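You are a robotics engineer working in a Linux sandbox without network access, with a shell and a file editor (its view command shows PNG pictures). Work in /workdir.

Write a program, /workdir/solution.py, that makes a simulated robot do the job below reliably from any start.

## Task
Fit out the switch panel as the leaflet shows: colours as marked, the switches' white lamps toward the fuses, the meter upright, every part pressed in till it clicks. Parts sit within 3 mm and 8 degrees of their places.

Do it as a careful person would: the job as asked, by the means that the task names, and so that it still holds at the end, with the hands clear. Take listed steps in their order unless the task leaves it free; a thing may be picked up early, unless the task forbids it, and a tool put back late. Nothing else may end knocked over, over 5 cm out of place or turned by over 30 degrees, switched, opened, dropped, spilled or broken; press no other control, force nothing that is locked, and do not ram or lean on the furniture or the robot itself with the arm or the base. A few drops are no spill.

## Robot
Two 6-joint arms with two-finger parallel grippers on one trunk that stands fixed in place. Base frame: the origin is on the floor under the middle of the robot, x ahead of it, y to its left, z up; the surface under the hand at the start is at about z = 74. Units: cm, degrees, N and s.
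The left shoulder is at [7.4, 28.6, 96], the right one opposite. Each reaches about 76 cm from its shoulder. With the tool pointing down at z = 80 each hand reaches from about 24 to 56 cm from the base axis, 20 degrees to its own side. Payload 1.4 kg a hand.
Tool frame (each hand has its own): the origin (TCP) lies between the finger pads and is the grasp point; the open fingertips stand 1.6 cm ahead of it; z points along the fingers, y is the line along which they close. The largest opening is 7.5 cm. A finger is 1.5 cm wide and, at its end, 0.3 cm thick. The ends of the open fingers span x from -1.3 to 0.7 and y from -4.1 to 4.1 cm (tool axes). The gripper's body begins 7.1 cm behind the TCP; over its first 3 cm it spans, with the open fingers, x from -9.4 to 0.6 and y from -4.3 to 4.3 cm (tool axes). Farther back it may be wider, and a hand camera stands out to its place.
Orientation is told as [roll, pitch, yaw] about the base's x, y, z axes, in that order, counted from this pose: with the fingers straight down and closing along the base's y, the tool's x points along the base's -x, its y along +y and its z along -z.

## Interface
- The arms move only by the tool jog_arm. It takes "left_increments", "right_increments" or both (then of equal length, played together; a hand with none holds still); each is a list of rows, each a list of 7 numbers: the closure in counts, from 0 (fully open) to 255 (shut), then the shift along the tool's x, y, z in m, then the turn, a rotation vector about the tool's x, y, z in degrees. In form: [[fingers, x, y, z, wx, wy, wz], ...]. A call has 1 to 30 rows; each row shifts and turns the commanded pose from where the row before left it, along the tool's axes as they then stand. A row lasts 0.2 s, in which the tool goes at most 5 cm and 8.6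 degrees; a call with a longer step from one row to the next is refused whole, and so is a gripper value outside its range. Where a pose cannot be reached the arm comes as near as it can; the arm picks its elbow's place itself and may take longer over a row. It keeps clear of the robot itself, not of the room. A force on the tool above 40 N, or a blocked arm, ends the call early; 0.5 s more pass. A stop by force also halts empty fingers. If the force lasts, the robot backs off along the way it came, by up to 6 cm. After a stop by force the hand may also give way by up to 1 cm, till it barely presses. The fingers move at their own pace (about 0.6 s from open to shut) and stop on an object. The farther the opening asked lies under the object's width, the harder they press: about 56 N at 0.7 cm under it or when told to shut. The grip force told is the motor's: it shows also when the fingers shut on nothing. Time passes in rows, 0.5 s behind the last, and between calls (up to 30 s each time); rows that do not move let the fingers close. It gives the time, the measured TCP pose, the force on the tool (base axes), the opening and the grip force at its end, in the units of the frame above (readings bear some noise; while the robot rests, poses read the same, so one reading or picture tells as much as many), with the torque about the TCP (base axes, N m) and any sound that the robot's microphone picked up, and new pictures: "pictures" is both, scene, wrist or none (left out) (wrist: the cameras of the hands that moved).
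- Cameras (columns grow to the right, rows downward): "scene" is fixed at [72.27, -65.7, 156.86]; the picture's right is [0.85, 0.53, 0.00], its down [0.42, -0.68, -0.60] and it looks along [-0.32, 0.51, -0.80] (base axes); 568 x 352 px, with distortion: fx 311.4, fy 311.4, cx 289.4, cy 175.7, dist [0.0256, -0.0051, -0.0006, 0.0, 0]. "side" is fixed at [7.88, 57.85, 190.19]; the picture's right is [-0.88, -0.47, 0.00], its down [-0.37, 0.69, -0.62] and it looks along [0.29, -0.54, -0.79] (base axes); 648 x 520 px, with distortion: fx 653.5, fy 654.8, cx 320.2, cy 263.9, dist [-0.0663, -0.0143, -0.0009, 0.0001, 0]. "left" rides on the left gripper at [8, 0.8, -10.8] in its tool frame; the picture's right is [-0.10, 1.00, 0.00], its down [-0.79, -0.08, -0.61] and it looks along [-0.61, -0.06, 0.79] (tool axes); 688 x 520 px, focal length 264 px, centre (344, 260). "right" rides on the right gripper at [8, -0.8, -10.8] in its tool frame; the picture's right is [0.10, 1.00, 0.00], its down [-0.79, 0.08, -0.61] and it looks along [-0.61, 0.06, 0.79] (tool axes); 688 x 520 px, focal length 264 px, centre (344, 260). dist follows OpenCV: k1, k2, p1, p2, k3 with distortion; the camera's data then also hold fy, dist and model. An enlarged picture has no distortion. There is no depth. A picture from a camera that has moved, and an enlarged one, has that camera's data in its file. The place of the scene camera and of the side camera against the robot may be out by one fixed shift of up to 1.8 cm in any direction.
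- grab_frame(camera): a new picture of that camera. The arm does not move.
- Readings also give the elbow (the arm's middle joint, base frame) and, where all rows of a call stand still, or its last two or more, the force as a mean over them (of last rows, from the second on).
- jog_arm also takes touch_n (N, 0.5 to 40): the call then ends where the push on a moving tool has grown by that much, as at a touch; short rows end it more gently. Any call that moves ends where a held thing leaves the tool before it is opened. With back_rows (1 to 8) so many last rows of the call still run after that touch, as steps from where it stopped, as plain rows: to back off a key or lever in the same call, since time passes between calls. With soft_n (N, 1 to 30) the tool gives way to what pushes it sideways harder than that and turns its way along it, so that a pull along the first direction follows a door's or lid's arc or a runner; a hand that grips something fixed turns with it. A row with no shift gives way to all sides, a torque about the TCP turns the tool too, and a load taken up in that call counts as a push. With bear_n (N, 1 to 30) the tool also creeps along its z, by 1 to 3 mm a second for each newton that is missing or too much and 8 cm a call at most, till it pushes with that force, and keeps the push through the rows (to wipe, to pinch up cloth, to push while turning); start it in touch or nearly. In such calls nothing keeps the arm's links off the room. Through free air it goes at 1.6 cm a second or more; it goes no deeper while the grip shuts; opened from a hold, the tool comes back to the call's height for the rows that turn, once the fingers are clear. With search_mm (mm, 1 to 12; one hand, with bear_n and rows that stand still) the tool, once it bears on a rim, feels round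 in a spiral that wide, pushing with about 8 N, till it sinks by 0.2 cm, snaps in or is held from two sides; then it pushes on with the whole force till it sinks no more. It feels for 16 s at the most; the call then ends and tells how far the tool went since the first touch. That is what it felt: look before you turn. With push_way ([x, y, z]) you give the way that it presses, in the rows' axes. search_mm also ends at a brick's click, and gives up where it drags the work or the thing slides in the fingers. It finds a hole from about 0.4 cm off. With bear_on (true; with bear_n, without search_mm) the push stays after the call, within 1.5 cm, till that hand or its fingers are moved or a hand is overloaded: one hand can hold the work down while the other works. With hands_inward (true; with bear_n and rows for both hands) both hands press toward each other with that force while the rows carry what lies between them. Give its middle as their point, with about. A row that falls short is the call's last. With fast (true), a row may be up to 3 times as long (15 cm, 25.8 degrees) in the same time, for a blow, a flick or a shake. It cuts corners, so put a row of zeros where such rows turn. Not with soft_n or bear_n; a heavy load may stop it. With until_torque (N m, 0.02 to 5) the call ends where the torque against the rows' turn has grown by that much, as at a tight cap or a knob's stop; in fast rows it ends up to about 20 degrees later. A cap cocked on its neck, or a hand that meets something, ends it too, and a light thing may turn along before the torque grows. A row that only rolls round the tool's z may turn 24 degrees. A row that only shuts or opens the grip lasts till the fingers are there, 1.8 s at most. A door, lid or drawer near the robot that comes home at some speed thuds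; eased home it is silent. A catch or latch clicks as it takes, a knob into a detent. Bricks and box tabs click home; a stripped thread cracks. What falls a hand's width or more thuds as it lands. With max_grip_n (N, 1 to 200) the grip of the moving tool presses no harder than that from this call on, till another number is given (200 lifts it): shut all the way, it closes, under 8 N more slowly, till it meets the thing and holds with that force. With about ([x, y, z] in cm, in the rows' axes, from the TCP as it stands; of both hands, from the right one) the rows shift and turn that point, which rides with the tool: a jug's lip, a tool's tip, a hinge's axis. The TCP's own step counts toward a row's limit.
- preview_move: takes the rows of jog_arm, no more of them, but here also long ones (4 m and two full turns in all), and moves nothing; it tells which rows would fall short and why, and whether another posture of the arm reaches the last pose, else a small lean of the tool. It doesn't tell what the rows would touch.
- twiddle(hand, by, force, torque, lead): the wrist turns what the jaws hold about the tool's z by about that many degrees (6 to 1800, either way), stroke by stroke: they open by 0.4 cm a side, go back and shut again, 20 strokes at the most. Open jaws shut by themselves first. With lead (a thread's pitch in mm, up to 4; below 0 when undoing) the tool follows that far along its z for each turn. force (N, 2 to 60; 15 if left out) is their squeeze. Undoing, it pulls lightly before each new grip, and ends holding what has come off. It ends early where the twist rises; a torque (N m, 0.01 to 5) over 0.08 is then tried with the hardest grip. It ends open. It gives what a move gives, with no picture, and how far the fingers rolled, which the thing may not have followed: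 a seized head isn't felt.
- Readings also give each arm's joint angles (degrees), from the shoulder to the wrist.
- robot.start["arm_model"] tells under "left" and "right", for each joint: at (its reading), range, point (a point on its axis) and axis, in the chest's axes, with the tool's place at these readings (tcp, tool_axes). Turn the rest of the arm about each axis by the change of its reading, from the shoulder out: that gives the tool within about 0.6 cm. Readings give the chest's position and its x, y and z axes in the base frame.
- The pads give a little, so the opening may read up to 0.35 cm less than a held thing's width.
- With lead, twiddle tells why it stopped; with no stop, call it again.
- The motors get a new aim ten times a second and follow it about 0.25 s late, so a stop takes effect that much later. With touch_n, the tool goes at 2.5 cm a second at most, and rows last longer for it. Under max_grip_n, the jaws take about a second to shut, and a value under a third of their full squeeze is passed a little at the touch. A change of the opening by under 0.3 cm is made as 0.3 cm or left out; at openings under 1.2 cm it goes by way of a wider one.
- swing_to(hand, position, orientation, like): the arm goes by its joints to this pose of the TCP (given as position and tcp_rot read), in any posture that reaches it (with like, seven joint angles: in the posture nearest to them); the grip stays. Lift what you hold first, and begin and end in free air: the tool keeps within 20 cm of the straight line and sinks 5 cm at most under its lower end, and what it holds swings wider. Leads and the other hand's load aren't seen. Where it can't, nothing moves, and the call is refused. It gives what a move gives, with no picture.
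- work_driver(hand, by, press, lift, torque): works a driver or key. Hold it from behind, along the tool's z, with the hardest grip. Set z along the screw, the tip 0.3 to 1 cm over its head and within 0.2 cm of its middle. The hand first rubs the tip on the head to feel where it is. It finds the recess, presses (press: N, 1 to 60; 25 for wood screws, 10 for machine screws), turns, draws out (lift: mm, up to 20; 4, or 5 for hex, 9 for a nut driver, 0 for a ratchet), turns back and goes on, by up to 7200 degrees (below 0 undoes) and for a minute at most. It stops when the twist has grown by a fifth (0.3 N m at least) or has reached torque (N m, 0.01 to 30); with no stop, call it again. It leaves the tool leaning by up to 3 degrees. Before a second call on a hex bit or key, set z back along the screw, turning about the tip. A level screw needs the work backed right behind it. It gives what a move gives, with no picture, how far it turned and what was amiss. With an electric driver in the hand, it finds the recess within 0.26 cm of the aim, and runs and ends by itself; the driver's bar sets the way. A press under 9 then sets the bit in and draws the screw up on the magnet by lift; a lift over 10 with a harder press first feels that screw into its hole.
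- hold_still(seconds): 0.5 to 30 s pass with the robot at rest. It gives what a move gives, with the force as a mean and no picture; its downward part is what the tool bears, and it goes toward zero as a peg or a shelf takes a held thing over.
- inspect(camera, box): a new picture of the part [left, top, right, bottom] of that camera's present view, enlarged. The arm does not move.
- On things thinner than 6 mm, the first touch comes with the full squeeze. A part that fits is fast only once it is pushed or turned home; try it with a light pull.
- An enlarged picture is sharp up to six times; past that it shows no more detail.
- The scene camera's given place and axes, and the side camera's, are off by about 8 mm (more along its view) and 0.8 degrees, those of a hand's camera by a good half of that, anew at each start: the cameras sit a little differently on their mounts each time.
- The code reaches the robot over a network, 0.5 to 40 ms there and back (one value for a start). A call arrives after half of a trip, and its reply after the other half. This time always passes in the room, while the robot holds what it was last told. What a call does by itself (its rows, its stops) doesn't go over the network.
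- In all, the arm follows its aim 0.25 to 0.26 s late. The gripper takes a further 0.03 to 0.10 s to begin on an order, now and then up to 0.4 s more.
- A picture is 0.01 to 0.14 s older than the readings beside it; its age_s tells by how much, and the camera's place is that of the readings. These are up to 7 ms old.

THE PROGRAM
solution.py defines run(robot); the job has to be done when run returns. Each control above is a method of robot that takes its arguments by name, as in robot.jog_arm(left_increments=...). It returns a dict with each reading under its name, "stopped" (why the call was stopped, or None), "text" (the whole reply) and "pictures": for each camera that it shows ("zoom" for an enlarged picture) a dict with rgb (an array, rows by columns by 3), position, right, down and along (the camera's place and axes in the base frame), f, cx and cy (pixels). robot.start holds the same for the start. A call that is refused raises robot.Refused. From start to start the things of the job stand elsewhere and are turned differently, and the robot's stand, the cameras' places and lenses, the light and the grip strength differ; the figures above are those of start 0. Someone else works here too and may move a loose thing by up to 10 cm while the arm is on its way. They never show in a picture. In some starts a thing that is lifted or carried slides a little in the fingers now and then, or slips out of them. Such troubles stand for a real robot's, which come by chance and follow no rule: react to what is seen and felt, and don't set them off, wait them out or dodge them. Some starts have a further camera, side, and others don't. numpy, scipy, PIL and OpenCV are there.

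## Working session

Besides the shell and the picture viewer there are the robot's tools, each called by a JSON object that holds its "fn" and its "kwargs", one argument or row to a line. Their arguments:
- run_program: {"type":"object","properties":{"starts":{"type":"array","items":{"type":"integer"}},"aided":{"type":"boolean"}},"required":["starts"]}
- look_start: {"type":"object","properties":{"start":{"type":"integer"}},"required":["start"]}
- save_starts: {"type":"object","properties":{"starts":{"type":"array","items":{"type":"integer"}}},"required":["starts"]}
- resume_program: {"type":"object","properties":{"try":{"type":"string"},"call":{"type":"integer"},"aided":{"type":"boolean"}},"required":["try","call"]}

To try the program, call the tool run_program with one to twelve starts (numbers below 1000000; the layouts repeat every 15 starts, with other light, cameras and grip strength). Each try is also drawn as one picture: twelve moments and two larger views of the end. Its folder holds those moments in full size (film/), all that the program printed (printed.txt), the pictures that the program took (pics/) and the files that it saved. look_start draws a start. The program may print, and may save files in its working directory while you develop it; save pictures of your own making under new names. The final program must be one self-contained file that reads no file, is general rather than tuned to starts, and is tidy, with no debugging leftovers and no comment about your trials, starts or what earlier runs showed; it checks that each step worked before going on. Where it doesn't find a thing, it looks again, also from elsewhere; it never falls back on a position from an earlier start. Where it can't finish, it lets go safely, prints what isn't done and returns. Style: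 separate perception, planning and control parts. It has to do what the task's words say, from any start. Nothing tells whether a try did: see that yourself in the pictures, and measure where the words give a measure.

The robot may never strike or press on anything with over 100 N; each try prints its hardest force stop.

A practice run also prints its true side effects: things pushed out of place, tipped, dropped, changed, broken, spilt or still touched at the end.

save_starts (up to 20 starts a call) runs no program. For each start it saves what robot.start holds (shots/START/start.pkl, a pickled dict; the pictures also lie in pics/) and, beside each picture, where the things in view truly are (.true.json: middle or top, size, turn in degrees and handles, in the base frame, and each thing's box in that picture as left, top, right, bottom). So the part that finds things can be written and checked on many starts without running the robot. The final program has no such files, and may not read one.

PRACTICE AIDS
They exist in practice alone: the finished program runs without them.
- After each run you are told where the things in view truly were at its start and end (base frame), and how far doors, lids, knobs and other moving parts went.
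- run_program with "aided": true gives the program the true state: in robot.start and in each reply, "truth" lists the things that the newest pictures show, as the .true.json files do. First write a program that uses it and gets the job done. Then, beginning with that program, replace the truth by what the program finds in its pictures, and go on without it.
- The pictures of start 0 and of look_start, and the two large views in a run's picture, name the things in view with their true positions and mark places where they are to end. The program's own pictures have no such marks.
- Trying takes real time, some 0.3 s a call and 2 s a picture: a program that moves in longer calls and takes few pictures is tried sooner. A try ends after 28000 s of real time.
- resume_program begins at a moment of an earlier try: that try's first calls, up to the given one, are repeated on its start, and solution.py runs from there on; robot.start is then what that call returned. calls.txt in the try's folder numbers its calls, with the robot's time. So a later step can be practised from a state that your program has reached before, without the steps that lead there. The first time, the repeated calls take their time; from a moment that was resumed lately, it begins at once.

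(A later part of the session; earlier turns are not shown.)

```bash
cd /workdir && cat src/i_looking.py src/k_job.py
```

```text
# =============================================================================================
# The job: going about and looking
# =============================================================================================

PARKED = {hand: np.array([SIDE[hand] * 35, -12, 88, 72, 0, 0]) for hand in HANDS}
BENCH = np.array([[x, y, TABLE + 0.3] for x in np.arange(24, 80, 1.5) for y in np.arange(-64, 48, 2.0)])
PANEL_SPOTS = np.array([[x, y, 0] for x in (-13.5, -8, 0, 8, 13.5) for y in (-6.8, 6.8)], float)


class Lookout:
    """Moves the arms through free air, one at a time, and keeps the scene up to date."""

    def __init__(self, robot):
        self.arms = {}
        self.arms.update({hand: Arm(robot, hand, self.arms) for hand in HANDS})
        self.chains = [arm.chain for arm in self.arms.values()]
        self.scene = Scene()
        self.active = None

    def park(self):
        if self.active:
            self.go(self.active, PARKED[self.active.hand], settle=False)
            self.active = None

    def room(self, arm):
        load = apply(arm.grip.pose, arm.grip.kind.skin) if arm.grip else None
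        return Room(arm.chain, self.scene.bodies(), arm.opening, load)

    def go(self, arm, q, settle=True):
        """Takes an arm to these joint angles, after the other has made room."""
        if self.active is not arm:
            self.park()
            self.active = arm
        route = self.room(arm).route(arm.aim + SAG, q) if joint_margin(q) >= 0 else None
        if route is None:
            raise Setback("there is no free way")
        arm.move(route, settle, step=2.5 if arm.grip else 3.8)

    def viewpoints(self, arm, points, distances, elevations, without=None):
        """Free joint angles from which the hand's camera shows these points, and the shares shown."""
        q = gazes(arm.chain, points.mean(axis=0), distances, elevations, range(0, 360, 30))
        q = q[self.room(arm).gap(q) > 3]
        blinds = self.scene.blinds(without) if without else []
        shares = in_sight(arm.chain, q, points, blinds, arm.opening, arm.framing()).mean(axis=1)
        kept = shares >= max(0.88 * shares.max(initial=0), 0.4)
        return q[kept], shares[kept]

    def overlook(self, arm, x, y):
        """A wide view of the bench around a place, from high above and from the arm's side."""
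        target = np.array([x, y, TABLE])
        way = heading(arm.chain.base[:3, 3] - target)
        q = gazes(arm.chain, target, (34, 40, 46), (50, 60, 70, 80), [way], [18])
        q = q[self.room(arm).gap(q) > 5]
        if not len(q):
            raise Setback("there is no viewpoint")
        eyes = apply(arm.chain.tool(q), arm.chain.mount[:3, 3])
        self.go(arm, q[np.argmin(np.abs(q[:, 5]) + 3 * np.linalg.norm(eyes - target - 42 * EZ, axis=1))])
        return arm.look()

    def stand_by(self):
        """Draws both arms in, and has each camera learn the bench's colour."""
        for arm in self.arms.values():
            arm.reset_aim()
            arm.move([PARKED[arm.hand]], settle=False)
        for arm in self.arms.values():
            arm.wood = wood_colour(self.overlook(arm, 45, SIDE[arm.hand] * 25).rgb)
            self.sight_fingertips(arm)

    def seek_panel(self, within=0.0):
        """Finds the panel from high above; a known pose is kept if it holds within so many cm."""
        scene = self.scene
        first = self.active.hand if self.active else "right"
        for y, hand in ((0, first), (0, "left" if first == "right" else "right"), (-25, "right"), (25, "left")):
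            view = self.overlook(self.arms[hand], 50, y)
            seen = near_panel(scene.panel, view.with_blinds(scene.part_blinds())) if scene.surveyed else None
            if seen is None:
                fit = find_panel(view, scene.fitted)
                seen = fit and fit.pose
            if seen is not None:
                if not within or np.abs(apply(levelled(seen), PANEL_SPOTS) - apply(scene.panel, PANEL_SPOTS)).max() > within:
                    scene.panel = levelled(seen)
                return
        raise Setback("the panel is not to be seen")

    def sight_panel(self, arm, lost):
        guess = self.scene.panel
        for anew in (lost, True):
            if anew:
                fit = find_panel(arm.look())
                guess = fit.pose if fit else guess
            view = arm.look_at(apply(guess, PANEL.vertices), 14)
            fit = fit_shape(PANEL, guess, [view], [4, 4, 4, 3, 3, 3],
                            (1.5, 1, 0.7, 0.4, 0.25, 0.15, 0.08, 0.06))
            if fit.share > 0.6 and fit.count > 250:
                return Sighting(arm.chain, arm.q, fit)
        return None

    def sight_fingertips(self, arm):
        for side in {-1, 1} - {np.sign(tip[1]) for tip, _ in arm.chain.fingertips}:
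            tip = np.array([0.6, side * (arm.opening / 2 + 0.185), 1.58])
            ray = find_fingertip(arm.look_at(apply(arm.tool, [tip])), arm.tool, tip)
            if ray is not None:
                arm.chain.fingertips.append((tip, ray))

    def calibrate_arms(self):
        """Has each arm view the panel from many sides; again if the sightings do not agree."""
        for _ in range(3):
            self.seek_panel()
            sightings = []
            for arm in self.arms.values():
                known = []
                choices, _ = self.viewpoints(arm, apply(self.scene.panel, PANEL_SPOTS), (19, 26, 33), (42, 60, 78))
                for _ in range(14):
                    q = most_telling(arm.chain, known, choices)
                    choices = choices[np.abs(choices - q).max(axis=1) > 1]
                    self.go(arm, q)
                    sighting = self.sight_panel(arm, lost=not known)
                    self.sight_fingertips(arm)
                    if sighting:
                        known.append(q)
                        sightings.append(sighting)
                        self.scene.panel = calibrate(sightings, self.scene.panel)
                    if len(known) == 10:
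                        break
            if sum(sighting.miss(self.scene.panel) < 0.6 for sighting in sightings) >= 17:
                return
        raise Setback("the arms could not be calibrated")

    def survey_furniture(self):
        """Finds the leaflet and the wooden block."""
        scene, views = self.scene, []
        for places in (((62, 32), (62, 5), (62, -15), (66, -45)), ((45, -45), (40, -10), (40, 5), (42, 35))):
            views += [self.overlook(self.arms["left" if y > 0 else "right"], x, y) for x, y in places]
            leaflet = find_leaflet(views)
            if leaflet is not None:
                scene.others[LEAFLET] = leaflet
                wooden_block = find_wooden_block(views, scene.blinds(without=WOODEN_BLOCK))
                if wooden_block is not None:
                    scene.others[WOODEN_BLOCK] = wooden_block
                    return
        if LEAFLET not in scene.others:
            raise Setback("the leaflet is not to be seen")

    def search_views(self, interest):
        """Wide views, one after another, each of the most that is still of interest on the bench."""
        blinds, choices = self.scene.blinds(), []
        for arm in self.arms.values():
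            foot = arm.chain.base[:3, 3]
            q = np.concatenate([gazes(arm.chain, np.array([x, foot[1] + y, TABLE]), [34], (55, 75), range(0, 360, 45), [18])
                                for x in (32, 44, 56, 66) for y in range(-30, 31, 12)])
            q = q[self.room(arm).gap(q) > 4]
            q = q[::len(q) // 250 + 1]
            eyes = apply(arm.chain.tool(q), arm.chain.mount[:3, 3])
            sights = (in_sight(arm.chain, q, BENCH, blinds, arm.opening, arm.framing())
                      * ramp(np.linalg.norm(BENCH - eyes[:, None], axis=2), 60, 38))
            choices += zip([arm] * len(q), q, sights)
        while True:
            arm, q, sight = max(choices, key=lambda choice: choice[2] @ interest * (1 + 0.4 * (choice[0] is self.active)))
            interest = interest * 0.05 ** sight
            try:
                self.go(arm, q)
                yield arm, arm.look()
            except Setback as setback:
                print(f"A viewpoint is left out: {setback}")
                yield arm, None

    def seek(self, kinds, near=None, count=14):
        """Searches the bench for these parts, first around a place where they may be."""
        scene, examined = self.scene, []
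        interest = np.ones(len(BENCH)) if near is None else 1 / (1 + np.sum((BENCH - near)[:, :2] ** 2, axis=1) / 60) ** 2
        for arm, view in itertools.islice(self.search_views(interest), count):
            colours = {colour for kind in kinds if kind not in scene.loose for colour in kind.colours}
            blinds = scene.part_blinds() + scene.print_blinds()
            for colour, place, on_wood in find_blobs(view, colours, blinds) if view else ():
                missing = [kind for kind in kinds if kind not in scene.loose and colour in kind.colours]
                on_panel = ray_entry(scene.tops()[0][1], view.eye, place[None], 0.5)[0] < 1
                if (missing and np.linalg.norm(place - view.eye) < 58
                        and (near is not None and colour != "black" if on_panel else on_wood)
                        and gap_to(scene.part_bodies(), np.r_[place, 0][None]) > 0.5
                        and sum(c == colour and np.linalg.norm(p - place) < 2 for c, p in examined) < 3):
                    examined.append((colour, place))
                    self.examine(arm, missing, place, 2)
            if all(kind in scene.loose for kind in kinds):
                return

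    def examine(self, arm, kinds, place, slack):
        """Takes an enlarged picture of a place, and notes the part that lies there."""
        reach = 1.2 * max(kind.shape.radius for kind in kinds) + slack
        view = arm.look_at(place + corners([-reach, -reach, 0], [reach, reach, 1]) * [0.8, 0.8, 1])
        blinds = self.scene.blinds(without=kinds[0])
        finding = recognise(kinds, view.with_blinds(blinds), place, slack, self.scene.tops())
        if finding:
            self.scene.loose[finding.kind] = grounded(finding.kind, finding.pose)
        return finding

    def close_views(self, kind, points, elevations, count=3):
        """Gives a hand that sees these points: where it stands, and then from one new side after another."""
        arm, choices = self.active, []
        if arm and np.linalg.norm(arm.framing().eye - points.mean(axis=0)) < 25 and np.mean(
                arm.framing().with_blinds(self.scene.blinds(without=kind)).shows(points, 20, 0.2)) > 0.75:
            yield arm
        for arm in self.arms.values():
            q, shares = self.viewpoints(arm, points, (18, 26, 36), elevations, without=kind)
            ways = apply(arm.chain.tool(q), arm.chain.mount[:3, 3]) - points.mean(axis=0)
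            costs = (np.abs(q - arm.q).max(axis=1) / 60 + np.linalg.norm(ways, axis=1) / 10 - 6 * shares
                     + 1.5 * (arm is not self.active))
            choices += zip(costs, [arm] * len(q), q, ways)
        for _ in range(count if choices else 0):
            _, arm, q, way = min(choices, key=lambda choice: choice[0])
            choices = [(cost + 3 * (angle_between(way, other) < 35), *rest, other) for cost, *rest, other in choices]
            self.go(arm, q)
            yield arm

    def measure(self, kind):
        """Finds out how a loose part lies, beginning where it is expected."""
        scene = self.scene
        expected = scene.loose.pop(kind, None)
        if expected is not None:
            scene.lost[kind] = apply(expected, kind.shape.centre)
        near = scene.lost.get(kind)
        if near is not None:
            points = near + corners([-2, -2, 0], [2, 2, 0.5]) if expected is None else apply(expected, kind.skin)
            for arm in self.close_views(kind, points[points[:, 2] > points[:, 2].mean()], (55, 70, 85), count=1):
                if expected is not None:
                    view = arm.look_at(apply(expected, kind.corners), 14).with_blinds(scene.blinds())
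                    finding = best_of(track(kind, T, view) for T in either_way(kind, expected))
                    if finding.share > 0.8 and finding.sure and finding.in_sight > 0.6:
                        scene.loose[kind] = grounded(kind, finding.pose)
                        return
                if self.examine(arm, [kind], near, 3.5):
                    return
        self.seek([kind], near)
        if kind not in scene.loose:
            raise Setback(f"the {kind.name} is not to be seen")

    def measure_fitted(self, kind):
        """Finds out how a part stands in its place; if it does not, it counts as loose or lost."""
        scene = self.scene
        place = scene.panel @ scene.fitted[kind]
        points, stuck = apply(place, kind.skin), []
        for arm in self.close_views(kind, points[points[:, 2] > points[:, 2].max() - 0.3], (40, 55)):
            reach = kind.shape.radius + 3
            view = arm.look_at(place[:3, 3] + corners([-reach, -reach, 0.8], [reach, reach, 2]))
            panel = near_panel(scene.panel, view.with_blinds(scene.part_blinds()))
            if panel is None:
                panel = near_panel(scene.panel, arm.look().with_blinds(scene.part_blinds()))
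            if panel is None:
                raise Setback("the panel is not where it was")
            scene.panel, view = levelled(panel), view.with_blinds(scene.blinds(without=kind))
            finding = plugged_finding(kind, panel, view)
            if finding.sure and angle_between(finding.pose[:3, 2], panel[:3, 2]) < 7:
                scene.fitted[kind] = inv(panel) @ finding.pose
                return
            stuck.append(stuck_finding(kind, panel, view))
        del scene.fitted[kind]
        scene.lost[kind] = apply(place, kind.shape.centre)
        if stuck and best_of(stuck).sure:
            scene.loose[kind] = best_of(stuck).pose
        raise Setback(f"the {kind.name} does not stand in its place")
# =============================================================================================
# The job: from the first look to the last part
# =============================================================================================


class Job:
    """Takes the parts to their places in the leaflet's order, and gets over setbacks on the way."""

    def __init__(self, robot):
        self.lookout = Lookout(robot)
        self.handler = Handler(self.lookout)
        self.scene, self.chains, self.arms = self.lookout.scene, self.lookout.chains, self.lookout.arms
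        self.troubles = (Setback, robot.Refused, ValueError)
        self.doubts = {kind: [] for kind in PARTS}
        self.done = set()

    def works(self, step, *arguments):
        try:
            step(*arguments)
            return True
        except self.troubles as trouble:
            print(f"Setback: {trouble}")
            return False

    def attempt(self, step, *arguments):
        """Carries out a step and tells whether it worked; if not, frees the hands and checks the panel."""
        if self.works(step, *arguments):
            return True
        for arm in sorted(self.arms.values(), key=lambda arm: arm is not self.lookout.active):
            any(self.works(self.handler.free_hand, arm) for _ in range(3))
        if self.scene.surveyed:
            self.works(self.lookout.seek_panel, 0.6)
        return False

    def survey(self):
        self.lookout.stand_by()
        self.lookout.calibrate_arms()
        self.lookout.survey_furniture()
        self.lookout.seek(PARTS)
        self.scene.surveyed = True

    def carry(self, kind, transfer):
        arm = self.arms[transfer.hand]
        self.doubts[kind].append((transfer.hand, transfer.grasp))
        self.handler.pick(arm, kind, transfer)
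        if transfer.purpose == "fit":
            self.handler.insert(arm)
        else:
            self.handler.put_down(arm, transfer.goal)
        self.doubts[kind].pop()

    def drag(self, kind, touch):
        """Drags a part, and looks whether it came along."""
        start = self.scene.loose[kind]
        self.doubts[kind].append((touch.hand, inv(start) @ shift(touch.point) @ touch.stance))
        self.handler.drag(kind, touch)
        self.lookout.measure(kind)
        if np.linalg.norm(top_of(kind, self.scene.loose[kind]) - touch.point) > np.linalg.norm(touch.way) / 2:
            self.doubts[kind].pop()

    def advance(self, kind, staged=False):
        """Takes a loose part one step toward its place, or a neighbour out of the way."""
        self.lookout.measure(kind)
        move = next_move(self.chains, self.scene, kind, self.doubts[kind], staged)
        other = cost_of(move) > 8 and in_the_way(self.chains, self.scene, kind, cost_of(move))
        if other:
            self.lookout.measure(other)
            kind, move = other, next_move(self.chains, self.scene, other, self.doubts[other], staged=True)
        if move is None:
            raise Setback(f"there is no way to take the {kind.name}")
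        if isinstance(move, Touch):
            self.drag(kind, move)
        else:
            self.carry(kind, move)

    def clear_ahead(self):
        """Fetches the parts that those before them, once in the panel, would put out of reach."""
        for kind in PARTS[1:]:
            for _ in range(3):
                if not shut_in(self.chains, self.scene, kind):
                    break
                self.attempt(self.advance, kind, True)

    def push_home(self, kind):
        self.lookout.measure_fitted(kind)
        self.handler.press(kind)

    def clicks(self):
        return sum(arm.clicks for arm in self.arms.values())

    def fit(self, kind):
        """Works on a part till it has clicked home, or there is no more hope."""
        scene, presses, searches = self.scene, 0, 0
        for _ in range(20):
            clicks, standing = self.clicks(), kind in scene.fitted
            self.attempt(self.push_home if standing else self.advance, kind)
            if kind in scene.fitted and self.clicks() > clicks:
                scene.fitted[kind] = kind.seat
                self.done.add(kind)
            presses += standing
            searches = 0 if kind in scene.loose or kind in scene.fitted else searches + 1
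            if kind in self.done or presses > 5 or searches > 3:
                return

    def work(self):
        if any(self.attempt(self.survey) for _ in range(3)):
            self.clear_ahead()
            for kind in PARTS:
                if kind is not FUSE_COVER or all(fuse in self.scene.fitted for fuse in FUSES):
                    self.fit(kind)
        self.attempt(self.lookout.park)
        return [kind for kind in PARTS if kind not in self.done]


def run(robot):
    left_over = Job(robot).work()
    if left_over:
        print("Not done: " + ", ".join(kind.name for kind in left_over))
    else:
        print("All parts are in the panel and pressed home.")
```

```bash
cd /workdir && cat src/j_handling.py src/h_control.py
```

```text
# =============================================================================================
# The job: handling a part
# =============================================================================================


class Handler:
    """Picks parts up, sets them down, drags them, puts them in and presses them home."""

    def __init__(self, lookout):
        self.lookout, self.scene = lookout, lookout.scene
        self.arms, self.chains = lookout.arms, lookout.chains

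    def hover(self, arm, tool, height):
        """Brings the tool to stand this high over a pose."""
        q = arm.chain.joints_for(tool)
        if joint_margin(q) < 0:
            raise Setback("a pose is out of reach")
        self.lookout.go(arm, self.lookout.room(arm).raised(q, height))
        arm.reset_aim()

    def lift(self, arm, height):
        arm.slide_to(arm.chain.tool(self.lookout.room(arm).raised(arm.q, height)), pace=0.7)

    def sight_part(self, arm, kind, expected, least=0.15):
        """The pose of a loose part as the hand over it sees it, if at least this share is in sight."""
        view = arm.look_at(apply(expected, kind.corners), 14).with_blinds(self.scene.blinds(without=kind))
        finding = track(kind, expected, view)
        if finding.sure:
            T = finding.pose
            return about(apply(T, kind.shape.centre), pose(align(T[:3, :3] @ expected[2, :3], EZ))) @ T
        if finding.in_sight > least and (finding.support < 0.1 or finding.share < 0.5):
            raise Setback(f"the {kind.name} is not where it was")
        return expected

    def sight_panel(self, arm, kind):
        """The panel's pose as the hand over a part's place sees it; None if it had to be sought."""
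        scene = self.scene
        blinds = scene.part_blinds()
        if arm.grip:
            blinds.append(moved_planes(arm.tool @ arm.grip.pose, arm.grip.kind.hull))
        around = apply(scene.panel @ kind.mouth, corners([-7, -5, 0], [7, 5, 0]))
        for look in (lambda: arm.look_at(around), arm.look):
            panel = near_panel(scene.panel, look().with_blinds(blinds))
            if panel is not None:
                scene.panel = levelled(panel)
                return panel
        self.lookout.seek_panel()
        return None

    def pick(self, arm, kind, transfer):
        """Takes a part from the bench and lifts it."""
        part, grasp, fingers = transfer.start, transfer.grasp, hand_balls(transfer.opening)
        clearance = height_of(carried(part @ grasp, fingers)) + TABLE - foot_of(kind, part)
        height = np.ptp(apply(part, kind.corners)[:, 2]) + 0.9 - clearance
        above = np.clip(0.15 - clearance, 0, 0.15) * EZ
        arm.set_opening(transfer.opening)
        self.hover(arm, part @ grasp, height)
        part = self.sight_part(arm, kind, part)
        if np.linalg.norm((apply(part @ grasp, TIP) - apply(arm.tool, TIP))[:2]) > 0.25:
            arm.slide_to(shift(height * EZ) @ part @ grasp)
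        for _ in range(2):
            arm.reach(shift(above) @ part @ grasp)
            part = self.sight_part(arm, kind, part)
            miss = np.linalg.norm(apply(part @ grasp, TIP) + above - apply(arm.tool, TIP))
            if miss < 0.18:
                break
        if miss > 0.5:
            raise Setback(f"the fingers do not get round the {kind.name}")
        if kind.flat:
            arm.slide_to(shift(-np.clip(clearance, 0, 0.3) * EZ) @ part @ grasp, -1.0 * EZ)
        in_hand = inv(arm.tool) @ part
        arm.grip = Grip(kind, in_hand, transfer.width, transfer.opening)
        arm.set_opening(0, max_grip_n=kind.squeeze)
        arm.grip.pose = pinched(kind, in_hand, grasp, square=arm.opening < transfer.width + 0.1)
        self.scene.lost[kind] = apply(self.scene.loose.pop(kind), kind.shape.centre)
        self.lift(arm, 3)
        self.check_grip(arm)

    def check_grip(self, arm):
        """Makes sure that the hand has the part, and finds how it sits there."""
        grip, tool = arm.grip, arm.tool
        if arm.opening < 0.5 * grip.width - 0.1:
            self.scene.lost[grip.kind], arm.grip = apply(tool, TIP) * [1, 1, 0] + (TABLE + 0.6) * EZ, None
            raise Setback(f"the {grip.kind.name} is not in the hand")
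        view = arm.look_at(apply(tool @ grip.pose, grip.kind.corners), 14)
        finding = held_finding(grip.kind, tool @ grip.pose, view, tool)
        if finding.sure:
            grip.pose = inv(tool) @ finding.pose

    def release(self, arm):
        """Eases off, lets the part go and lifts the hand. Gives the part's pose."""
        part, opening = arm.tool @ arm.grip.pose, max(arm.grip.opening, arm.opening + 2 * JAW_ROOM)
        height = apply(part, arm.grip.kind.corners)[:, 2].max() + 1 - apply(arm.tool, TIP)[2]
        arm.glide([(arm.aim_for(arm.tool), 3)], shake=0, rest=1)
        arm.grip = None
        arm.set_opening(opening)
        self.lift(arm, max(height, 1.5))
        return part

    def put_down(self, arm, goal=None):
        """Sets the held part down on the table, in this pose if that can be done."""
        grip = arm.grip
        for _ in range(3):
            goal = resting_goal(self.chains, arm.chain, self.scene, grip, goal)
            if goal is None:
                raise Setback(f"there is no place for the {grip.kind.name}")
            if np.linalg.norm((grip.tools(goal) - arm.tool)[:2, 3]) < 0.8 and arm.tool[2, 3] < grip.tools(goal)[2, 3] + 3:
                break
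            self.hover(arm, grip.tools(goal), 1.2)
            self.check_grip(arm)
        arm.slide_to(grip.tools(goal), -1.5 * EZ, apply(goal, grip.kind.shape.centre))
        self.scene.loose[grip.kind] = settled(grip.kind, self.release(arm))

    def free_hand(self, arm):
        """After a setback: lifts the hand clear, and sets down what it still holds."""
        if arm is self.lookout.active:
            self.lift(arm, 2.5)
        if arm.grip:
            self.check_grip(arm)
            self.put_down(arm)

    def insert(self, arm):
        """Starts the held part into its place, and leaves it standing there."""
        grip, kind = arm.grip, arm.grip.kind
        for attempt in range(4):
            tool = grip.tools(self.scene.panel @ kind.mouth)
            eye_height = (tool @ arm.chain.mount)[2, 3] - self.scene.panel[2, 3]
            self.hover(arm, tool, max(2.2 if kind.over else 1.0, 4.5 - eye_height))
            self.check_grip(arm)
            panel = self.sight_panel(arm, kind)
            if panel is None:
                continue
            mouth = panel @ kind.mouth
            ways = entries(arm.chain, self.scene.bodies(), grip, mouth)
            if not ways:
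                raise Setback(f"the {kind.name} sits badly in the hand")
            depth = self.enter(arm, mouth, ways[attempt % len(ways)])
            if depth > 0.35:
                self.release(arm)
                self.scene.fitted[kind] = kind.mouth @ shift(-depth * EZ)
                return
            self.lift(arm, 1.0)
        raise Setback(f"the {kind.name} does not find its way in")

    def enter(self, arm, mouth, way):
        """Tries a way in with a light push, and tells how deep the part got."""
        grip, point = arm.grip, mouth[:3, 3]

        def aim(T, force):
            return arm.aim_for(grip.tools(mouth @ T), -force * EZ, point)

        def part(force):
            return inv(mouth) @ arm.pushing_tool(-force * EZ, point) @ grip.pose

        arm.reach(grip.tools(mouth @ shift(0.3 * EZ) @ way.first))
        arm.glide([(aim(shift(-0.15 * EZ) @ way.first, 1), 8), (aim(way.swept, 2), 12)], rest=8)
        place = (part(2) @ inv(way.tilt))[:3, 3] * [1, 1, 0] + 0.03 * way.way
        arm.glide([(aim(shift(place) @ way.last, 2), 12)])
        return -part(2)[2, 3]

    def drag(self, kind, touch):
        """Drags a part over the table with the fingertips on its top."""
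        arm, part = self.arms[touch.hand], self.scene.loose[kind]
        arm.set_opening(0, max_grip_n=10)
        self.hover(arm, shift(touch.point) @ touch.stance, 1.2)
        part = self.sight_part(arm, kind, part)
        point = top_of(kind, part)
        arm.reach(shift(point + 0.3 * EZ) @ touch.stance)
        arm.slide_to(shift(point) @ touch.stance, -3 * EZ, point)
        path = point + np.linspace(0, touch.way, int(np.linalg.norm(touch.way) / 0.35) + 2)
        force = 1.5 * unit(touch.way) - 3 * EZ
        arm.glide([(arm.aim_for(shift(place) @ touch.stance, force, place), 1) for place in path], shake=0.3)
        self.scene.loose[kind] = shift((arm.tool @ inv(touch.stance))[:3, 3] * [1, 1, 0] - point * [1, 1, 0]) @ grounded(kind, part)
        self.lift(arm, 2.5)

    def press(self, kind):
        """Presses a part that stands in its place till it clicks, or with all the arm's strength."""
        scene = self.scene
        touch = pressing_touch(self.chains, scene, kind)
        if touch is None:
            raise Setback(f"there is no way to press the {kind.name}")
        arm = self.arms[touch.hand]
        arm.set_opening(touch.opening, max_grip_n=10)
        self.hover(arm, shift(touch.point) @ touch.stance, 1.0 + kind.bite)
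        panel = self.sight_panel(arm, kind)
        if panel is None:
            raise Setback("the panel is not where it was")
        point = top_of(kind, panel @ scene.fitted[kind])
        arm.reach(shift(point + (0 if kind.bite else 0.4) * EZ) @ touch.stance, tries=4)
        try:
            if kind.bite:
                arm.set_opening(0, max_grip_n=60)
                if abs(arm.opening - np.ptp(kind.corners[:, 0])) > 0.5:
                    raise Setback(f"the jaws do not close on the {kind.name}")
                touch.stance = shift(-point) @ arm.tool
            arm.bear_down(touch, point, max(scene.fitted[kind][2, 3] - kind.seat[2, 3], 0))
        finally:
            if kind.bite:
                arm.set_opening(touch.opening)
        self.lift(arm, 2.5)
# =============================================================================================
# Control: one arm
# =============================================================================================

FRICTION_LAG = np.array([0.35, 1.15, 0.45, 0.75, 0.55, 0.5])     # degrees a joint trails its aim
SAG = np.array([0, 0, 0.3, 0, 0, 0])                             # degrees it settles below its aim
SHAKE = 2 * FRICTION_LAG * [1, 1, -1, -1, 1, 1]
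YIELD = np.array([0.01, 0.033, 0.033, 0.35, 0.4, 0.4])           # degrees a N m of a push, unread
NO_FORCE = np.zeros(3)
JABS = (31, 37, 43)                                              # N; a jab is too short to block the arm


class Setback(Exception):
    """A step did not work out."""


class Stop(Setback):
    """The robot has ended a move early."""


class Arm:
    """Drives one arm in joint space, and keeps track of what it has been told.

    The joints are soft: an aim beyond a contact is a force, and a shake frees them of friction.
    """

    def __init__(self, robot, hand, pair):
        self.robot, self.hand, self.pair = robot, hand, pair
        self.chain = Chain(robot.start, hand)
        self.wood = WOOD
        self.closure = 0
        self.grip = None
        self.clicks = 0
        self.note(robot.start)
        self.aim = self.q

    def note(self, reply):
        self.reply = reply
        self.q = self.chain.read_joints(reply)
        self.opening = reply[self.hand + "_opening"]

    def order(self, control, **arguments):
        """Calls one of the robot's controls, and takes in its readings and sounds."""
        reply = control(**arguments)
        self.clicks += "snap" in reply["text"] or "click" in reply["text"]
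        if self.hand + "_position" in reply:
            self.note(reply)
        return reply

    @property
    def tool(self):
        return self.chain.tool(self.q)

    def reset_aim(self):
        """Makes the last joint readings the robot's aim, whatever it was before."""
        self.aim = np.clip(self.q, JOINT_LOW - 1, JOINT_HIGH + 1)
        T = self.chain.nominal(self.aim)
        angles = Rotation.from_matrix(T[:3, :3] @ TOOL_DOWN).as_euler("xyz", degrees=True)
        try:
            self.order(self.robot.swing_to, hand=self.hand, position=T[:3, 3].tolist(),
                       orientation=angles.tolist(), like=list(self.reply[self.hand + "_joint angles"]))
        except self.robot.Refused as refusal:
            print(f"The {self.hand} arm keeps its aim: {refusal}")

    def play(self, aims, **options):
        """Runs through joint aims, one a row."""
        if not np.all(np.isfinite(aims)):
            raise Setback("a pose is out of reach")
        for first in range(0, len(aims), 30):
            chunk = np.array(aims[first:first + 30])
            poses = self.chain.nominal(np.r_[[self.aim], chunk])
            rows = [[int(self.closure), *(step[3:] / 100).tolist(), *step[:3].tolist()]
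                    for step in twist_of(inv(poses[:-1]) @ poses[1:])]
            reply = self.order(self.robot.jog_arm, **{self.hand + "_increments": rows}, **options)
            self.aim = chunk[-1]
            if reply["stopped"] or "out of reach" in reply["text"]:
                for arm in self.pair.values():
                    arm.note(reply)
                    arm.reset_aim()
                raise Stop(reply["stopped"] or "a pose is out of reach")

    def paced(self, waypoints, step):
        """Aims along straight legs in joint space, at most step cm and 2 step degrees apart."""
        if not np.all(np.isfinite(waypoints)):
            raise Setback("a pose is out of reach")
        legs = zip([self.aim] + list(waypoints), waypoints)
        path = np.concatenate([[self.aim]] + [np.linspace(a, b, 61)[1:] for a, b in legs])
        poses = self.chain.nominal(path)
        moves = twist_of(inv(poses[:-1]) @ poses[1:])
        effort = np.r_[0, np.cumsum(np.maximum(np.linalg.norm(moves[:, :3], axis=1) / 2,
                                               np.linalg.norm(moves[:, 3:], axis=1)) / step + 1e-9)]
        count = int(effort[-1]) + 2
        weights = np.minimum(np.minimum(np.arange(count), np.arange(count)[::-1]) + 1, 2)
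        marks = np.cumsum(weights) / weights.sum() * effort[-1]
        return list(np.stack([np.interp(marks, effort, joint) for joint in path.T], axis=1))

    def move(self, waypoints, settle=True, step=3.8):
        """Goes through joint angles in free air."""
        aims = self.paced([q - SAG for q in waypoints], step)
        self.play(aims + [aims[-1] + (-1) ** i * (1 - i / 12) * SHAKE for i in range(13 * settle)])

    def aim_for(self, T, force=NO_FORCE, point=None):
        """The aim at which the tool, standing at T, pushes with this force at a point."""
        q = self.chain.joints_for(T)
        load = torques(self.chain, q, T[:3, 3] if point is None else point, force)
        return q + load * (1 / STIFFNESS + YIELD) - SAG

    def pushing_tool(self, force, point):
        """The tool's pose while it pushes so."""
        return self.chain.tool(self.q - YIELD * torques(self.chain, self.q, point, force))

    def glide(self, legs, shake=0.5, rest=6):
        """Goes slowly through pairs of an aim and a number of rows, under a shake that dies away."""
        aims = [self.aim]
        for aim, rows in legs:
            aims += list(np.linspace(aims[-1], aim, rows + 1)[1:])
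        shakes = np.r_[np.full(len(aims) - 1, shake), np.linspace(shake, 0, rest + 1)[1:]]
        aims = aims[1:] + [aims[-1]] * rest
        self.play([aim + (-1) ** i * size * SHAKE for i, (aim, size) in enumerate(zip(aims, shakes))])

    def slide_to(self, T, force=NO_FORCE, point=None, pace=0.4):
        """Takes the tool along a straight line, and ends pushing with a force."""
        start = self.chain.tool(self.aim + SAG)
        change = np.r_[rotvec(T[:3, :3] @ start[:3, :3].T), T[:3, 3] - start[:3, 3]]
        rows = int(max(np.linalg.norm(change[3:]) / pace, np.linalg.norm(change[:3]) / 3)) + 3
        between = [about(start[:3, 3], nudge(change * k / rows)) @ start for k in range(1, rows)]
        aims = [self.aim_for(tool) for tool in between]
        legs = [(aim, 1) for aim in aims if np.all(np.isfinite(aim))]
        self.glide(legs + [(self.aim_for(T), rows - len(legs)), (self.aim_for(T, force, point), 3)])

    def reach(self, T, tolerance=0.1, tries=2):
        """Slides the tool to a pose in free air, and makes up for what the readings say it misses."""
        self.slide_to(T)
        for _ in range(tries):
            miss = self.chain.joints_for(T) - self.q
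            if np.linalg.norm(apply(self.tool, TIP) - apply(T, TIP)) < tolerance:
                break
            self.glide([(self.aim + 0.7 * np.clip(miss, -FRICTION_LAG, FRICTION_LAG), 2)], shake=0.8, rest=8)

    def bear_down(self, touch, point, travel):
        """Presses on a point that may sink so far: harder and harder till a click, at last in jabs."""
        clicks, top, force = self.clicks, point[2], 0

        def aim(force):
            return self.aim_for(shift(point) @ touch.stance, -force * EZ, point)

        for harder in [*np.linspace(0, touch.strength, 4)[1:], *JABS]:
            if self.clicks > clicks:
                break
            if not force:
                force = 3
                self.slide_to(shift(point) @ touch.stance, -force * EZ, point)
            sunk = top - (self.pushing_tool(-force * EZ, point) @ inv(touch.stance))[2, 3]
            point, steady = np.r_[point[:2], top - np.clip(sunk, 0, travel)], min(harder, touch.strength)
            try:
                if steady > force:
                    self.glide([(aim(steady), 2 + int(steady - force) // 3)], shake=0.25, rest=3)
                force = steady
                if harder > steady and self.clicks == clicks:
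                    self.play([aim(steady + share * (harder - steady)) for share in (0.6, 1, 1, 0.5, 0)], fast=True)
            except Stop:
                force = 0
        self.glide([(aim(0), 3 + int(force / 4))], shake=0, rest=1)

    def set_opening(self, opening, **options):
        self.closure = round(255 * np.clip(1 - opening / WIDEST, 0, 1))
        self.play([self.aim] * 3, **options)

    def view(self, picture):
        lens = np.array([[picture["f"], 0, picture["cx"] - 0.5], [0, picture["f"], picture["cy"] - 0.5],
                         [0, 0, 1]])
        tool = self.tool
        return View(np.asarray(picture["rgb"]), lens, tool @ self.chain.mount, self.wood,
                    hand_blinds(tool, self.opening))

    def framing(self):
        """The geometry of the camera's whole view from here, without taking a picture."""
        return self.view(self.robot.start["pictures"][self.hand])

    def look(self):
        return self.view(self.order(self.robot.grab_frame, camera=self.hand)["pictures"][self.hand])

    def look_at(self, points, border=8):
        """An enlarged view of these points."""
        whole = self.framing()
        pixels = np.clip(whole.project(points), 0, whole.size)
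        middle = (pixels.min(axis=0) + pixels.max(axis=0)) / 2
        zoom = np.clip(np.min(whole.size / (np.ptp(pixels, axis=0) + 2 * border)), 1.05, 6)
        half = whole.size / zoom / 2
        middle = np.clip(middle, half, whole.size - half)
        box = np.r_[np.ceil(middle - half), np.floor(middle + half)].astype(int).tolist()
        return self.view(self.order(self.robot.inspect, camera=self.hand, box=box)["pictures"]["zoom"])
```

```bash
cd /workdir && cat src/g2_grasps.py src/g3_transfers.py
```

```text
# =============================================================================================
# Planning: grasps
# =============================================================================================

PAD = Prism("black", [[0.6, -0.3], [0.6, 1.58], [-0.48, 1.58], [-1.87, -0.3]], 0, 1).planes[:4]
JAW_ROOM = 0.6          # how far each finger stands off a part before it is gripped
HELD = turn(EX, -3) @ shift(-0.75 * EZ)     # a part's pose in its hole by the time it is let go


def profile(kind, axis):
    """Cells that cover the part as seen along an axis, and where it begins and ends at each."""
    shape = kind.shape
    lines = [[0.0] if along else np.linspace(low, high, 2 * int(max((high - low) / 0.13, 12)) + 1)[1::2]
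             for along, low, high in zip(axis, shape.low, shape.high)]
    cells = np.array(list(itertools.product(*lines)))
    low, high = (side * 1e4 * (1 - np.min([ray_entry(solid.planes, side * 1e4 * axis, cells)
                                           for solid in kind.solids], axis=0)) for side in (-1, 1))
    area = np.prod([line[1] - line[0] for line in lines if len(line) > 1])
    inside = np.isfinite(low)
    return cells[inside], low[inside], high[inside], area


def pinches(kind, axis):
    """For each way of turning the hand about the axis: tool poses on the part, widths and flaws."""
    cells, low, high, area = profile(kind, axis)
    lines = [[0.0] if along else np.linspace(first - 0.3, last + 0.3, 15)
             for along, first, last in zip(axis, kind.shape.low, kind.shape.high)]
    tips = np.array(list(itertools.product(*lines)))
    for side, angle in itertools.product((1, -1), np.arange(0, 360, 6 if kind.shape.radius > 2.7 else 3)):
        R = rot(angle * axis) @ align(EY, side * axis)
        normals = R[:, ::2] @ PAD[:, :2].T
        outside = ((cells @ normals).T[:, None].astype(np.float32)
                   - (tips @ normals - PAD[:, :2] @ TIP[::2] - PAD[:, 3]).T[..., None].astype(np.float32)
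                   ).max(axis=0)
        width = np.where(outside < 0.14, high - low, 0).max(axis=1)
        touched = (outside < -0.06) & (high - low > width[:, None] - 0.03)
        count = touched.sum(axis=1)
        good = count * area > 0.1
        touched, count = touched[good], count[good, None]
        middle = touched @ (cells + np.outer(low + high, axis) / 2) / count
        poses = pose(R, tips[good] + np.outer(middle @ axis, axis) - R @ TIP)
        flaws = (1.5 * ramp(np.sqrt(count[:, 0] * area), 0.9, 0.3)
                 + 0.1 * np.linalg.norm(middle - kind.shape.centre, axis=1))
        for stretch in np.unique(np.round(middle[:, 0] / 5)):
            chosen = np.round(middle[:, 0] / 5) == stretch
            yield poses[chosen], width[good][chosen], flaws[chosen]


class Grasps:
    """The useful grasps of a kind of part: the tool's pose on it, the width, the opening, a cost."""

    known = {}

    def __init__(self, kind):
        floors = np.array([T[2] for T in kind.rests + [shift(PANEL_HEIGHT * EZ) @ kind.mouth @ HELD,
                                                      shift(-0.25 * EZ) @ HELD]])
        pairs = [(i, j) for i in range(len(kind.rests)) for j in [*range(len(kind.steady)), -1]]
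        rows = []
        for axis in kind.jaws:
            opening = (kind.shape.high - kind.shape.low) @ axis + 2 * JAW_ROOM
            balls = hand_balls(opening)
            for poses, widths, flaws in pinches(kind, axis):
                placed = carried(poses, balls)
                heights = placed[..., :3] @ floors[:, :3].T + floors[:, 3] - placed[..., 3:]
                heights[:, np.linalg.norm(balls[:, :3] - TIP, axis=1) > 6, -1] = np.inf
                heights = heights.min(axis=1)
                costs = np.where(heights > 0.02, cramped(heights), np.inf)
                costs[:, -1] += costs[:, -2]
                totals = np.array([flaws + costs[:, i] + costs[:, j] for i, j in pairs])
                for k in set(totals.argmin(axis=1)[np.isfinite(totals.min(axis=1))]):
                    rows.append((poses[k], widths[k], opening, flaws[k]))
        self.poses, self.widths, self.openings, self.costs = map(np.array, zip(*rows))

    @classmethod
    def of(cls, kind):
        key = kind.shape.vertices.tobytes()
        if key not in cls.known:
            cls.known[key] = cls(kind)
        return cls.known[key]


def cramped(gap):
    """The cost of leaving only this gap."""
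    return np.maximum(0.4 - gap, 0) + 4 * np.maximum(-gap, 0)


class AskewGrasps:
    """Like Grasps, but at random angles to a part as it lies: enough to fetch it from a bad place."""

    def __init__(self, kind, start, usable):
        random = np.random.default_rng(0)
        inside = random.uniform(kind.shape.low, kind.shape.high, (1200, 3))
        speck = np.prod(kind.shape.high - kind.shape.low) / len(inside)
        inside = apply(start, inside[np.any([depth_in(solid.planes, inside) > 0 for solid in kind.solids], axis=0)])
        cant = np.interp(np.ptp(inside[:, 2]), [0.5, 2.4], [3, 18])
        yaws, cants, leans = random.uniform([0, -cant, -54], [360, cant, 38], (60000, 3)).T
        tools = (shift(random.choice(inside, len(yaws))) @ turn(EZ, yaws) @ turn(EX, cants) @ turn(EY, -leans)
                 @ pose(TOOL_DOWN) @ shift(0.6 * EZ - TIP))
        across = np.abs(tools[:, :3, 1] @ start[:3, :3])
        spans = (kind.shape.high - kind.shape.low)[across.argmax(axis=1)]
        skews = np.degrees(np.arccos(across.max(axis=1))) / (50 if kind.flat else 38)
        kept = np.nonzero((spans < 5.5) & (skews < 1) & usable(tools))[0][:4000]
        tools, spans, skews = tools[kept], spans[kept], skews[kept]

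        def between(grown):
            local = apply(inv(tools), inside)
            covered = (local[..., ::2] @ PAD[:3, :2].T + PAD[:3, 3]).max(axis=-1) < grown
            return (covered, np.where(covered, local[..., 1], 9).min(axis=1),
                    np.where(covered, local[..., 1], -9).max(axis=1))

        _, low, high = between(0.4)
        openings = np.clip(high - low + 2 * JAW_ROOM, 0, WIDEST)
        tools = tools @ shift(np.outer(low + high, EY) / 2)
        lowest = carried(tools, hand_balls(openings)) @ [0, 0, 1, -1] - foot_of(kind, start)
        tools = shift(np.outer(np.maximum(0.08 - lowest.min(axis=-1), 0), EZ)) @ tools
        covered, low, high = between(-0.08)
        areas = covered.sum(axis=1) * speck / spans
        middles = covered @ inside / np.maximum(covered.sum(axis=1), 1)[:, None]
        offs = np.linalg.norm((middles - apply(start, kind.shape.centre))[:, :2], axis=1) / kind.shape.radius
        costs = 1.5 * ramp(np.sqrt(areas), 0.9, 0.3) + 2 * skews ** 2 + 1.5 * offs
        good = (areas > 0.15) & (high - low > 0.75 * spans) & (high - low < openings - JAW_ROOM)
        self.poses, self.widths = inv(start) @ tools[good], spans[good]
        self.openings, self.costs = openings[good], costs[good]
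# =============================================================================================
# Planning: from where a part lies to its place, by way of the table where one grasp won't do
# =============================================================================================

CARRY_COST = 0.8        # that of one more carry, however easy
SIGNS = np.array([[1, 1], [1, -1], [-1, 1], [-1, -1]])


class Scene:
    """What is known of the bench: the panel, the parts in it and beside it, and the other things."""

    def __init__(self):
        self.panel = None
        self.loose = {}         # kind: pose
        self.fitted = {}        # kind: pose in the panel's frame
        self.lost = {}          # kind: the place where it was last
        self.others = {}        # shape: pose
        self.surveyed = False

    def bodies(self, without=None):
        """The obstacles. Till the survey is done, all the bench counts, and more of it far out."""
        if not self.surveyed:
            far = 66 if self.panel is None else self.panel[0, 3] + 14
            return [Body.box([20, -90, 0], [99, 90, TABLE + 6]), Body.box([far, -90, 0], [99, 90, TABLE + 29])]
        return self.known_bodies(without)

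    def furniture(self, shapes):
        poses = {PANEL: self.panel, **self.others}
        return [Body(poses[shape], solid.planes, solid.vertices)
                for shape in shapes if shape in poses for solid in shape.solids]

    def part_bodies(self, without=None):
        parts = {**self.loose, **{kind: self.panel @ T for kind, T in self.fitted.items()}}
        return [Body(T, kind.hull, kind.corners) for kind, T in parts.items() if kind is not without]

    def known_bodies(self, without=None):
        return self.furniture({PANEL, LEAFLET, WOODEN_BLOCK} - {without}) + self.part_bodies(without)

    def blinds(self, without=None):
        return [body.planes for body in self.known_bodies(without)]

    def part_blinds(self):
        return [body.planes for body in self.part_bodies()]

    def print_blinds(self):
        """The leaflet, and the coloured marks on the panel: they are not to be taken for parts."""
        return ([body.planes for body in self.furniture([LEAFLET])]
                + [moved_planes(self.panel, prism.planes) for prism in PANEL.prisms if prism.colour in TINTS])

    def without(self, kinds):
        """The scene with these loose parts gone."""
        other = copy.copy(self)
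        other.loose = {kind: T for kind, T in self.loose.items() if kind not in kinds}
        return other

    def tops(self):
        """The level tops, besides the table, on which a part may lie: height and body."""
        things = [(PANEL, self.panel)] + [item for item in self.others.items() if item[0] is WOODEN_BLOCK]
        return [(T[2, 3] + shape.solids[0].top, moved_planes(T, shape.solids[0].planes)) for shape, T in things]

    def by_turn_of(self, kind):
        """The scene as it will be when the parts before this one are in the panel."""
        earlier = PARTS[:PARTS.index(kind)]
        later = self.without(earlier)
        later.fitted = {other: other.seat for other in earlier}
        return later


class Transfer:
    """One carry: the hand, its pose on the part, and the part's pose before and after.

    Its purpose is to "fit" the part, to "turn" it over or round, or only to "fetch" it nearer.
    Its cost counts the risks of the whole way beyond those from the best place on the table.
    """

    def __init__(self, purpose, hand, grasps, number, start, goal, cost):
        self.purpose, self.hand, self.start, self.goal, self.cost = purpose, hand, start, goal, cost
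        self.grasp, self.width, self.opening = grasps.poses[number], grasps.widths[number], grasps.openings[number]


def tilt_of(tool):
    return angle_between(tool[..., :3, 2], -EZ)


def tool_costs(chain, bodies, tools, openings, margin=2.0, least=0.01):
    """The cost of having the tool at each pose with each of its openings; inf if impossible."""
    room, costs = Room(chain, bodies, WIDEST), np.full(len(tools), np.inf)
    q = chain.joints_for(tools)
    spare = joint_margin(q)
    reached = np.nonzero(spare > margin)[0]
    for chunk in np.array_split(reached, len(reached) // 300 + 1) if len(reached) else ():
        hand = carried(tools[chunk], hand_balls(openings[chunk]).reshape(len(chunk), -1, 4))
        height = height_of(hand)
        gap = np.minimum(gap_to(bodies, hand, far=0.8), room.arm_gap(chain.frames(q[chunk])) - 1)
        posture = (ramp(spare[chunk], 25, 2) + 1.5 * ramp(spare[chunk], 9, 1) ** 2
                   + 0.5 * (tilt_of(tools[chunk]) / 45) ** 2)
        crowding = cramped(np.minimum(height, gap)) + 2.5 * ramp(gap, 0.8, 0) ** 2
        costs[chunk] = np.where(np.minimum(height, gap) > least, crowding + posture, np.inf)
    return costs


def hold_costs(chain, bodies, grasps, poses, **options):
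    """For each pose of the part and each grasp, the cost of holding it so."""
    balls = carried(grasps.poses, hand_balls(grasps.openings))
    costs = np.full((len(poses), len(balls)), np.inf)
    place, grasp = np.nonzero([(balls[..., :3] @ T[2, :3] + T[2, 3] - balls[..., 3]).min(axis=1) > TABLE - 0.2
                               for T in poses])
    costs[place, grasp] = tool_costs(chain, bodies, poses[place] @ grasps.poses[grasp],
                                     np.c_[grasps.openings, grasps.widths][grasp], **options)
    return costs


def blind_costs(chain, bodies, tools, point):
    """The cost of the camera not seeing a point from these poses of the tool."""
    eyes = apply(tools, chain.mount[:3, 3])
    return 1.5 * np.any([ray_entry(body.planes, point, eyes) < 1 for body in bodies], axis=0)


def doubt_costs(chain, kind, doubts, grasps):
    """The cost of having the tool at these poses on a part, for being like tries that failed."""
    return sum((1.2 * ramp(np.einsum("gij,tij->gt", grasps[:, :3, :3], (kind.turns @ grasp)[:, :3, :3]).max(axis=1), 2.7, 2.95)
                for hand, grasp in doubts if hand == chain.hand), np.zeros(len(grasps)))


def pick_costs(chain, bodies, kind, grasps, poses, margin=2.0):
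    """For each pose of the part and each grasp, the cost of picking it up so."""
    costs = hold_costs(chain, bodies, grasps, poses, margin=margin) + grasps.costs
    for row, T in zip(costs, poses):
        possible = np.isfinite(row)
        row[possible] += blind_costs(chain, bodies, T @ grasps.poses[possible], apply(T, kind.shape.centre) + 0.2 * EZ)
    return costs


def insertion_costs(chain, bodies, kind, grasps, mouth):
    """For each grasp, the cost of putting the part into its place with it."""
    plain = hold_costs(chain, bodies, grasps, mouth @ np.array([shift(1.5 * EZ), HELD]), margin=5)
    tilted = hold_costs(chain, bodies, grasps, mouth @ np.array([Entry(kind, signs).swept for signs in SIGNS]))
    eye_heights = apply(grasps.poses, chain.mount[:3, 3])[:, 2]
    return plain.sum(axis=0) + np.minimum(np.sort(tilted, axis=0)[:2], 6).mean(axis=0) + 2 * ramp(eye_heights, 1, -3)


def free_spots(chains, bodies, radius):
    """Places to set a part down: one before each arm, and one between them."""
    feet = [chain.base[:3, 3] for chain in chains]
    offsets = np.array(list(itertools.product(range(-9, 17), range(-14, 15), [0])), float)
    spots = []
    for foot in [*feet, np.mean(feet, axis=0)]:
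        places = np.array([foot[0] + 31, 0.9 * foot[1], TABLE]) + offsets
        space = gap_to(bodies, np.c_[places + 0.4 * EZ, np.full(len(places), radius)][:, None])
        best = np.argmax(space - 0.2 * np.linalg.norm(offsets, axis=1) - 99 * (space < 1))
        if space[best] >= 1:
            spots.append(places[best])
    return spots


def next_transfer(chains, scene, kind, doubts=(), staged=False):
    """The first carry of the cheapest way to the part's place, or None if there is no way.

    A part with a mark goes in only from an upright stand, where the mark was in plain sight.
    doubts are the hands, and their poses on the part, of earlier tries that failed. A staged way
    leads by a free spot on the table in any case.
    """
    grasps, bodies, mouth = Grasps.of(kind), scene.bodies(without=kind), scene.panel @ kind.mouth
    starts = scene.loose[kind] @ kind.turns
    stages = np.array([shift(spot) @ turn(EZ, yaw) @ rest
                       for spot in free_spots(chains, bodies, kind.shape.radius)
                       for rest in kind.steady for yaw in range(0, 360, 18)]).reshape(-1, 4, 4)
    puts = np.concatenate([hold_costs(chain, bodies, grasps, stages) for chain in chains], axis=1)
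    firsts = np.concatenate([pick_costs(chain, bodies, kind, grasps, starts) for chain in chains], axis=1)
    takes = np.r_[firsts, puts + np.tile(grasps.costs, len(chains))] + CARRY_COST
    takes += np.concatenate([doubt_costs(chain, kind, doubts, grasps.poses) for chain in chains])
    direct = takes + np.concatenate([insertion_costs(chain, bodies, kind, grasps, mouth) for chain in chains])
    if kind.marked:
        direct[np.r_[starts, stages][:, 2, 2] < 0.9] = np.inf
    if staged:
        direct[:len(starts)] = np.inf
    remaining = direct[len(starts):].min(axis=1)
    for _ in range(3):
        onward = puts + remaining[:, None]
        totals = np.minimum(direct, takes + onward.min(axis=0, initial=np.inf))
        remaining = totals[len(starts):].min(axis=1)
    start, way = np.unravel_index(totals[:len(starts)].argmin(), firsts.shape)
    if not np.isfinite(totals[start, way]):
        return None
    final = direct[start, way] == totals[start, way]
    arm, number = divmod(way, len(grasps.poses))
    return Transfer("fit" if final else "turn", chains[arm].hand, grasps, number, starts[start],
                    mouth if final else stages[onward[:, way].argmin()],
                    totals[start, way] - remaining.min(initial=totals[start, way]))


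def fetching_transfer(chains, scene, kind, doubts=()):
    """A carry that only brings the part to a free spot, or None."""
    start, bodies = scene.loose[kind], scene.bodies(without=kind)
    foot = np.r_[apply(start, kind.shape.centre)[:2], foot_of(kind, start)]
    goals = np.array([shift(spot) @ turn(EZ, yaw) @ shift(-foot) @ start for yaw in range(0, 360, 20)
                      for spot in free_spots(chains, bodies, kind.shape.radius + 1)]).reshape(-1, 4, 4)
    transfers = []
    for chain in chains if len(goals) else ():
        grasps = AskewGrasps(kind, start, lambda tools: joint_margin(chain.joints_for(tools)) > 1)
        costs = (pick_costs(chain, bodies, kind, grasps, start[None], margin=1)[0]
                 + doubt_costs(chain, kind, doubts, grasps.poses))
        for k in np.argsort(costs)[:5]:
            totals = costs[k] + tool_costs(chain, bodies, goals @ grasps.poses[k], np.full(len(goals), grasps.openings[k]))
            transfers.append(Transfer("fetch", chain.hand, grasps, k, start, goals[totals.argmin()],
                                      totals.min() + 3 * CARRY_COST))
    return cheapest(transfers)


def cost_of(move):
    return move.cost if move else np.inf


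def cheapest(moves):
    return min((move for move in moves if np.isfinite(cost_of(move))), key=cost_of, default=None)


class Grip:
    """A part in a hand: its pose in the tool's frame, and the opening that lets it go."""

    def __init__(self, kind, T, width, opening):
        self.kind, self.pose, self.width, self.opening = kind, T, width, opening

    def tools(self, part_poses):
        return part_poses @ inv(self.pose)

    def costs(self, chain, bodies, part_poses):
        """The cost of holding the part at each of these poses; a slight brush is allowed for."""
        openings = np.tile([self.width, self.opening], (len(part_poses), 1))
        return tool_costs(chain, bodies, self.tools(part_poses), openings, margin=1, least=-0.2)


def resting_goal(chains, chain, scene, grip, wanted=None):
    """Where to set down a part as it now sits in the hand: as wanted if that can be done."""
    kind, bodies = grip.kind, scene.bodies()
    spots = free_spots(chains, bodies, kind.shape.radius)
    goals = np.array([shift(spot) @ turn(EZ, yaw) @ rest
                      for rest in kind.rests for spot in spots for yaw in range(0, 360, 18)])
    costs = 3 + np.repeat(3 * (np.arange(len(kind.rests)) >= len(kind.steady)), len(spots) * 20)
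    if wanted is not None:
        goals, costs = np.r_[[wanted], goals], np.r_[0, costs - (goals[:, 2, :3] @ wanted[2, :3] > 0.99)]
    tips = np.array([0, 6, -6, 14, -14, 25, -25])
    tools = grip.tools(goals)
    goals = np.concatenate([tools @ about(TIP, turn(EY, tip)) @ grip.pose for tip in tips])
    lowest = np.minimum(apply(goals, kind.corners)[..., 2].min(axis=1) - TABLE,
                        height_of(carried(grip.tools(goals), hand_balls(grip.width))))
    goals = shift(np.outer(-lowest, EZ)) @ goals
    drops = apply(goals, kind.corners)[..., 2].min(axis=1) - TABLE
    costs = np.add.outer(np.abs(tips) / 6, costs).ravel() + 4 * drops + grip.costs(chain, bodies, goals)
    return goals[np.argmin(costs)] if np.isfinite(costs.min(initial=np.inf)) else None


class Entry:
    """A way into a hole or over the rail, in the frame of its mouth.

    The part is tilted so that one corner leads; that corner is set down inside the hole and swept
    into the hole's own corner, and there the part is righted and lowered.
    """

    def __init__(self, kind, signs, slant=np.eye(4), depth=0.75):
        way = np.r_[signs, 0.0]
        slopes = np.minimum(np.degrees(0.22 / kind.plug), 9) * signs
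        self.tilt = about(way * [*kind.plug / 2, 0], pose(rot([-slopes[1], slopes[0], 0])))
        self.way = -way if kind.over else way
        self.first = shift(-self.way * [*np.minimum(kind.plug / 2, 0.3), 0]) @ self.tilt
        self.swept = shift(0.15 * self.way - 0.25 * EZ) @ self.tilt
        self.depth, self.last = depth, slant @ shift(-depth * EZ)


def entries(chain, bodies, grip, mouth):
    """The possible ways in for a part as it sits in the hand, the easiest first."""
    kind = grip.kind
    slants = [np.eye(4)] + [turn(axis, angle) for axis in (EX, EY) for angle in (-3, 3)]
    ends = list(itertools.product(slants, (0.75, 0.6, 0.45)))
    costs = grip.costs(chain, bodies, np.array([mouth @ slant @ shift(-depth * EZ) for slant, depth in ends]))
    costs += [0.3 * (slant is not slants[0]) + 0.75 - depth for slant, depth in ends]
    ways = [Entry(kind, signs, *ends[np.argmin(costs)]) for signs in SIGNS]
    costs = costs.min() + grip.costs(chain, bodies, np.array([mouth @ way.swept for way in ways]))
    return [ways[k] for k in np.argsort(costs) if np.isfinite(costs[k])]
```

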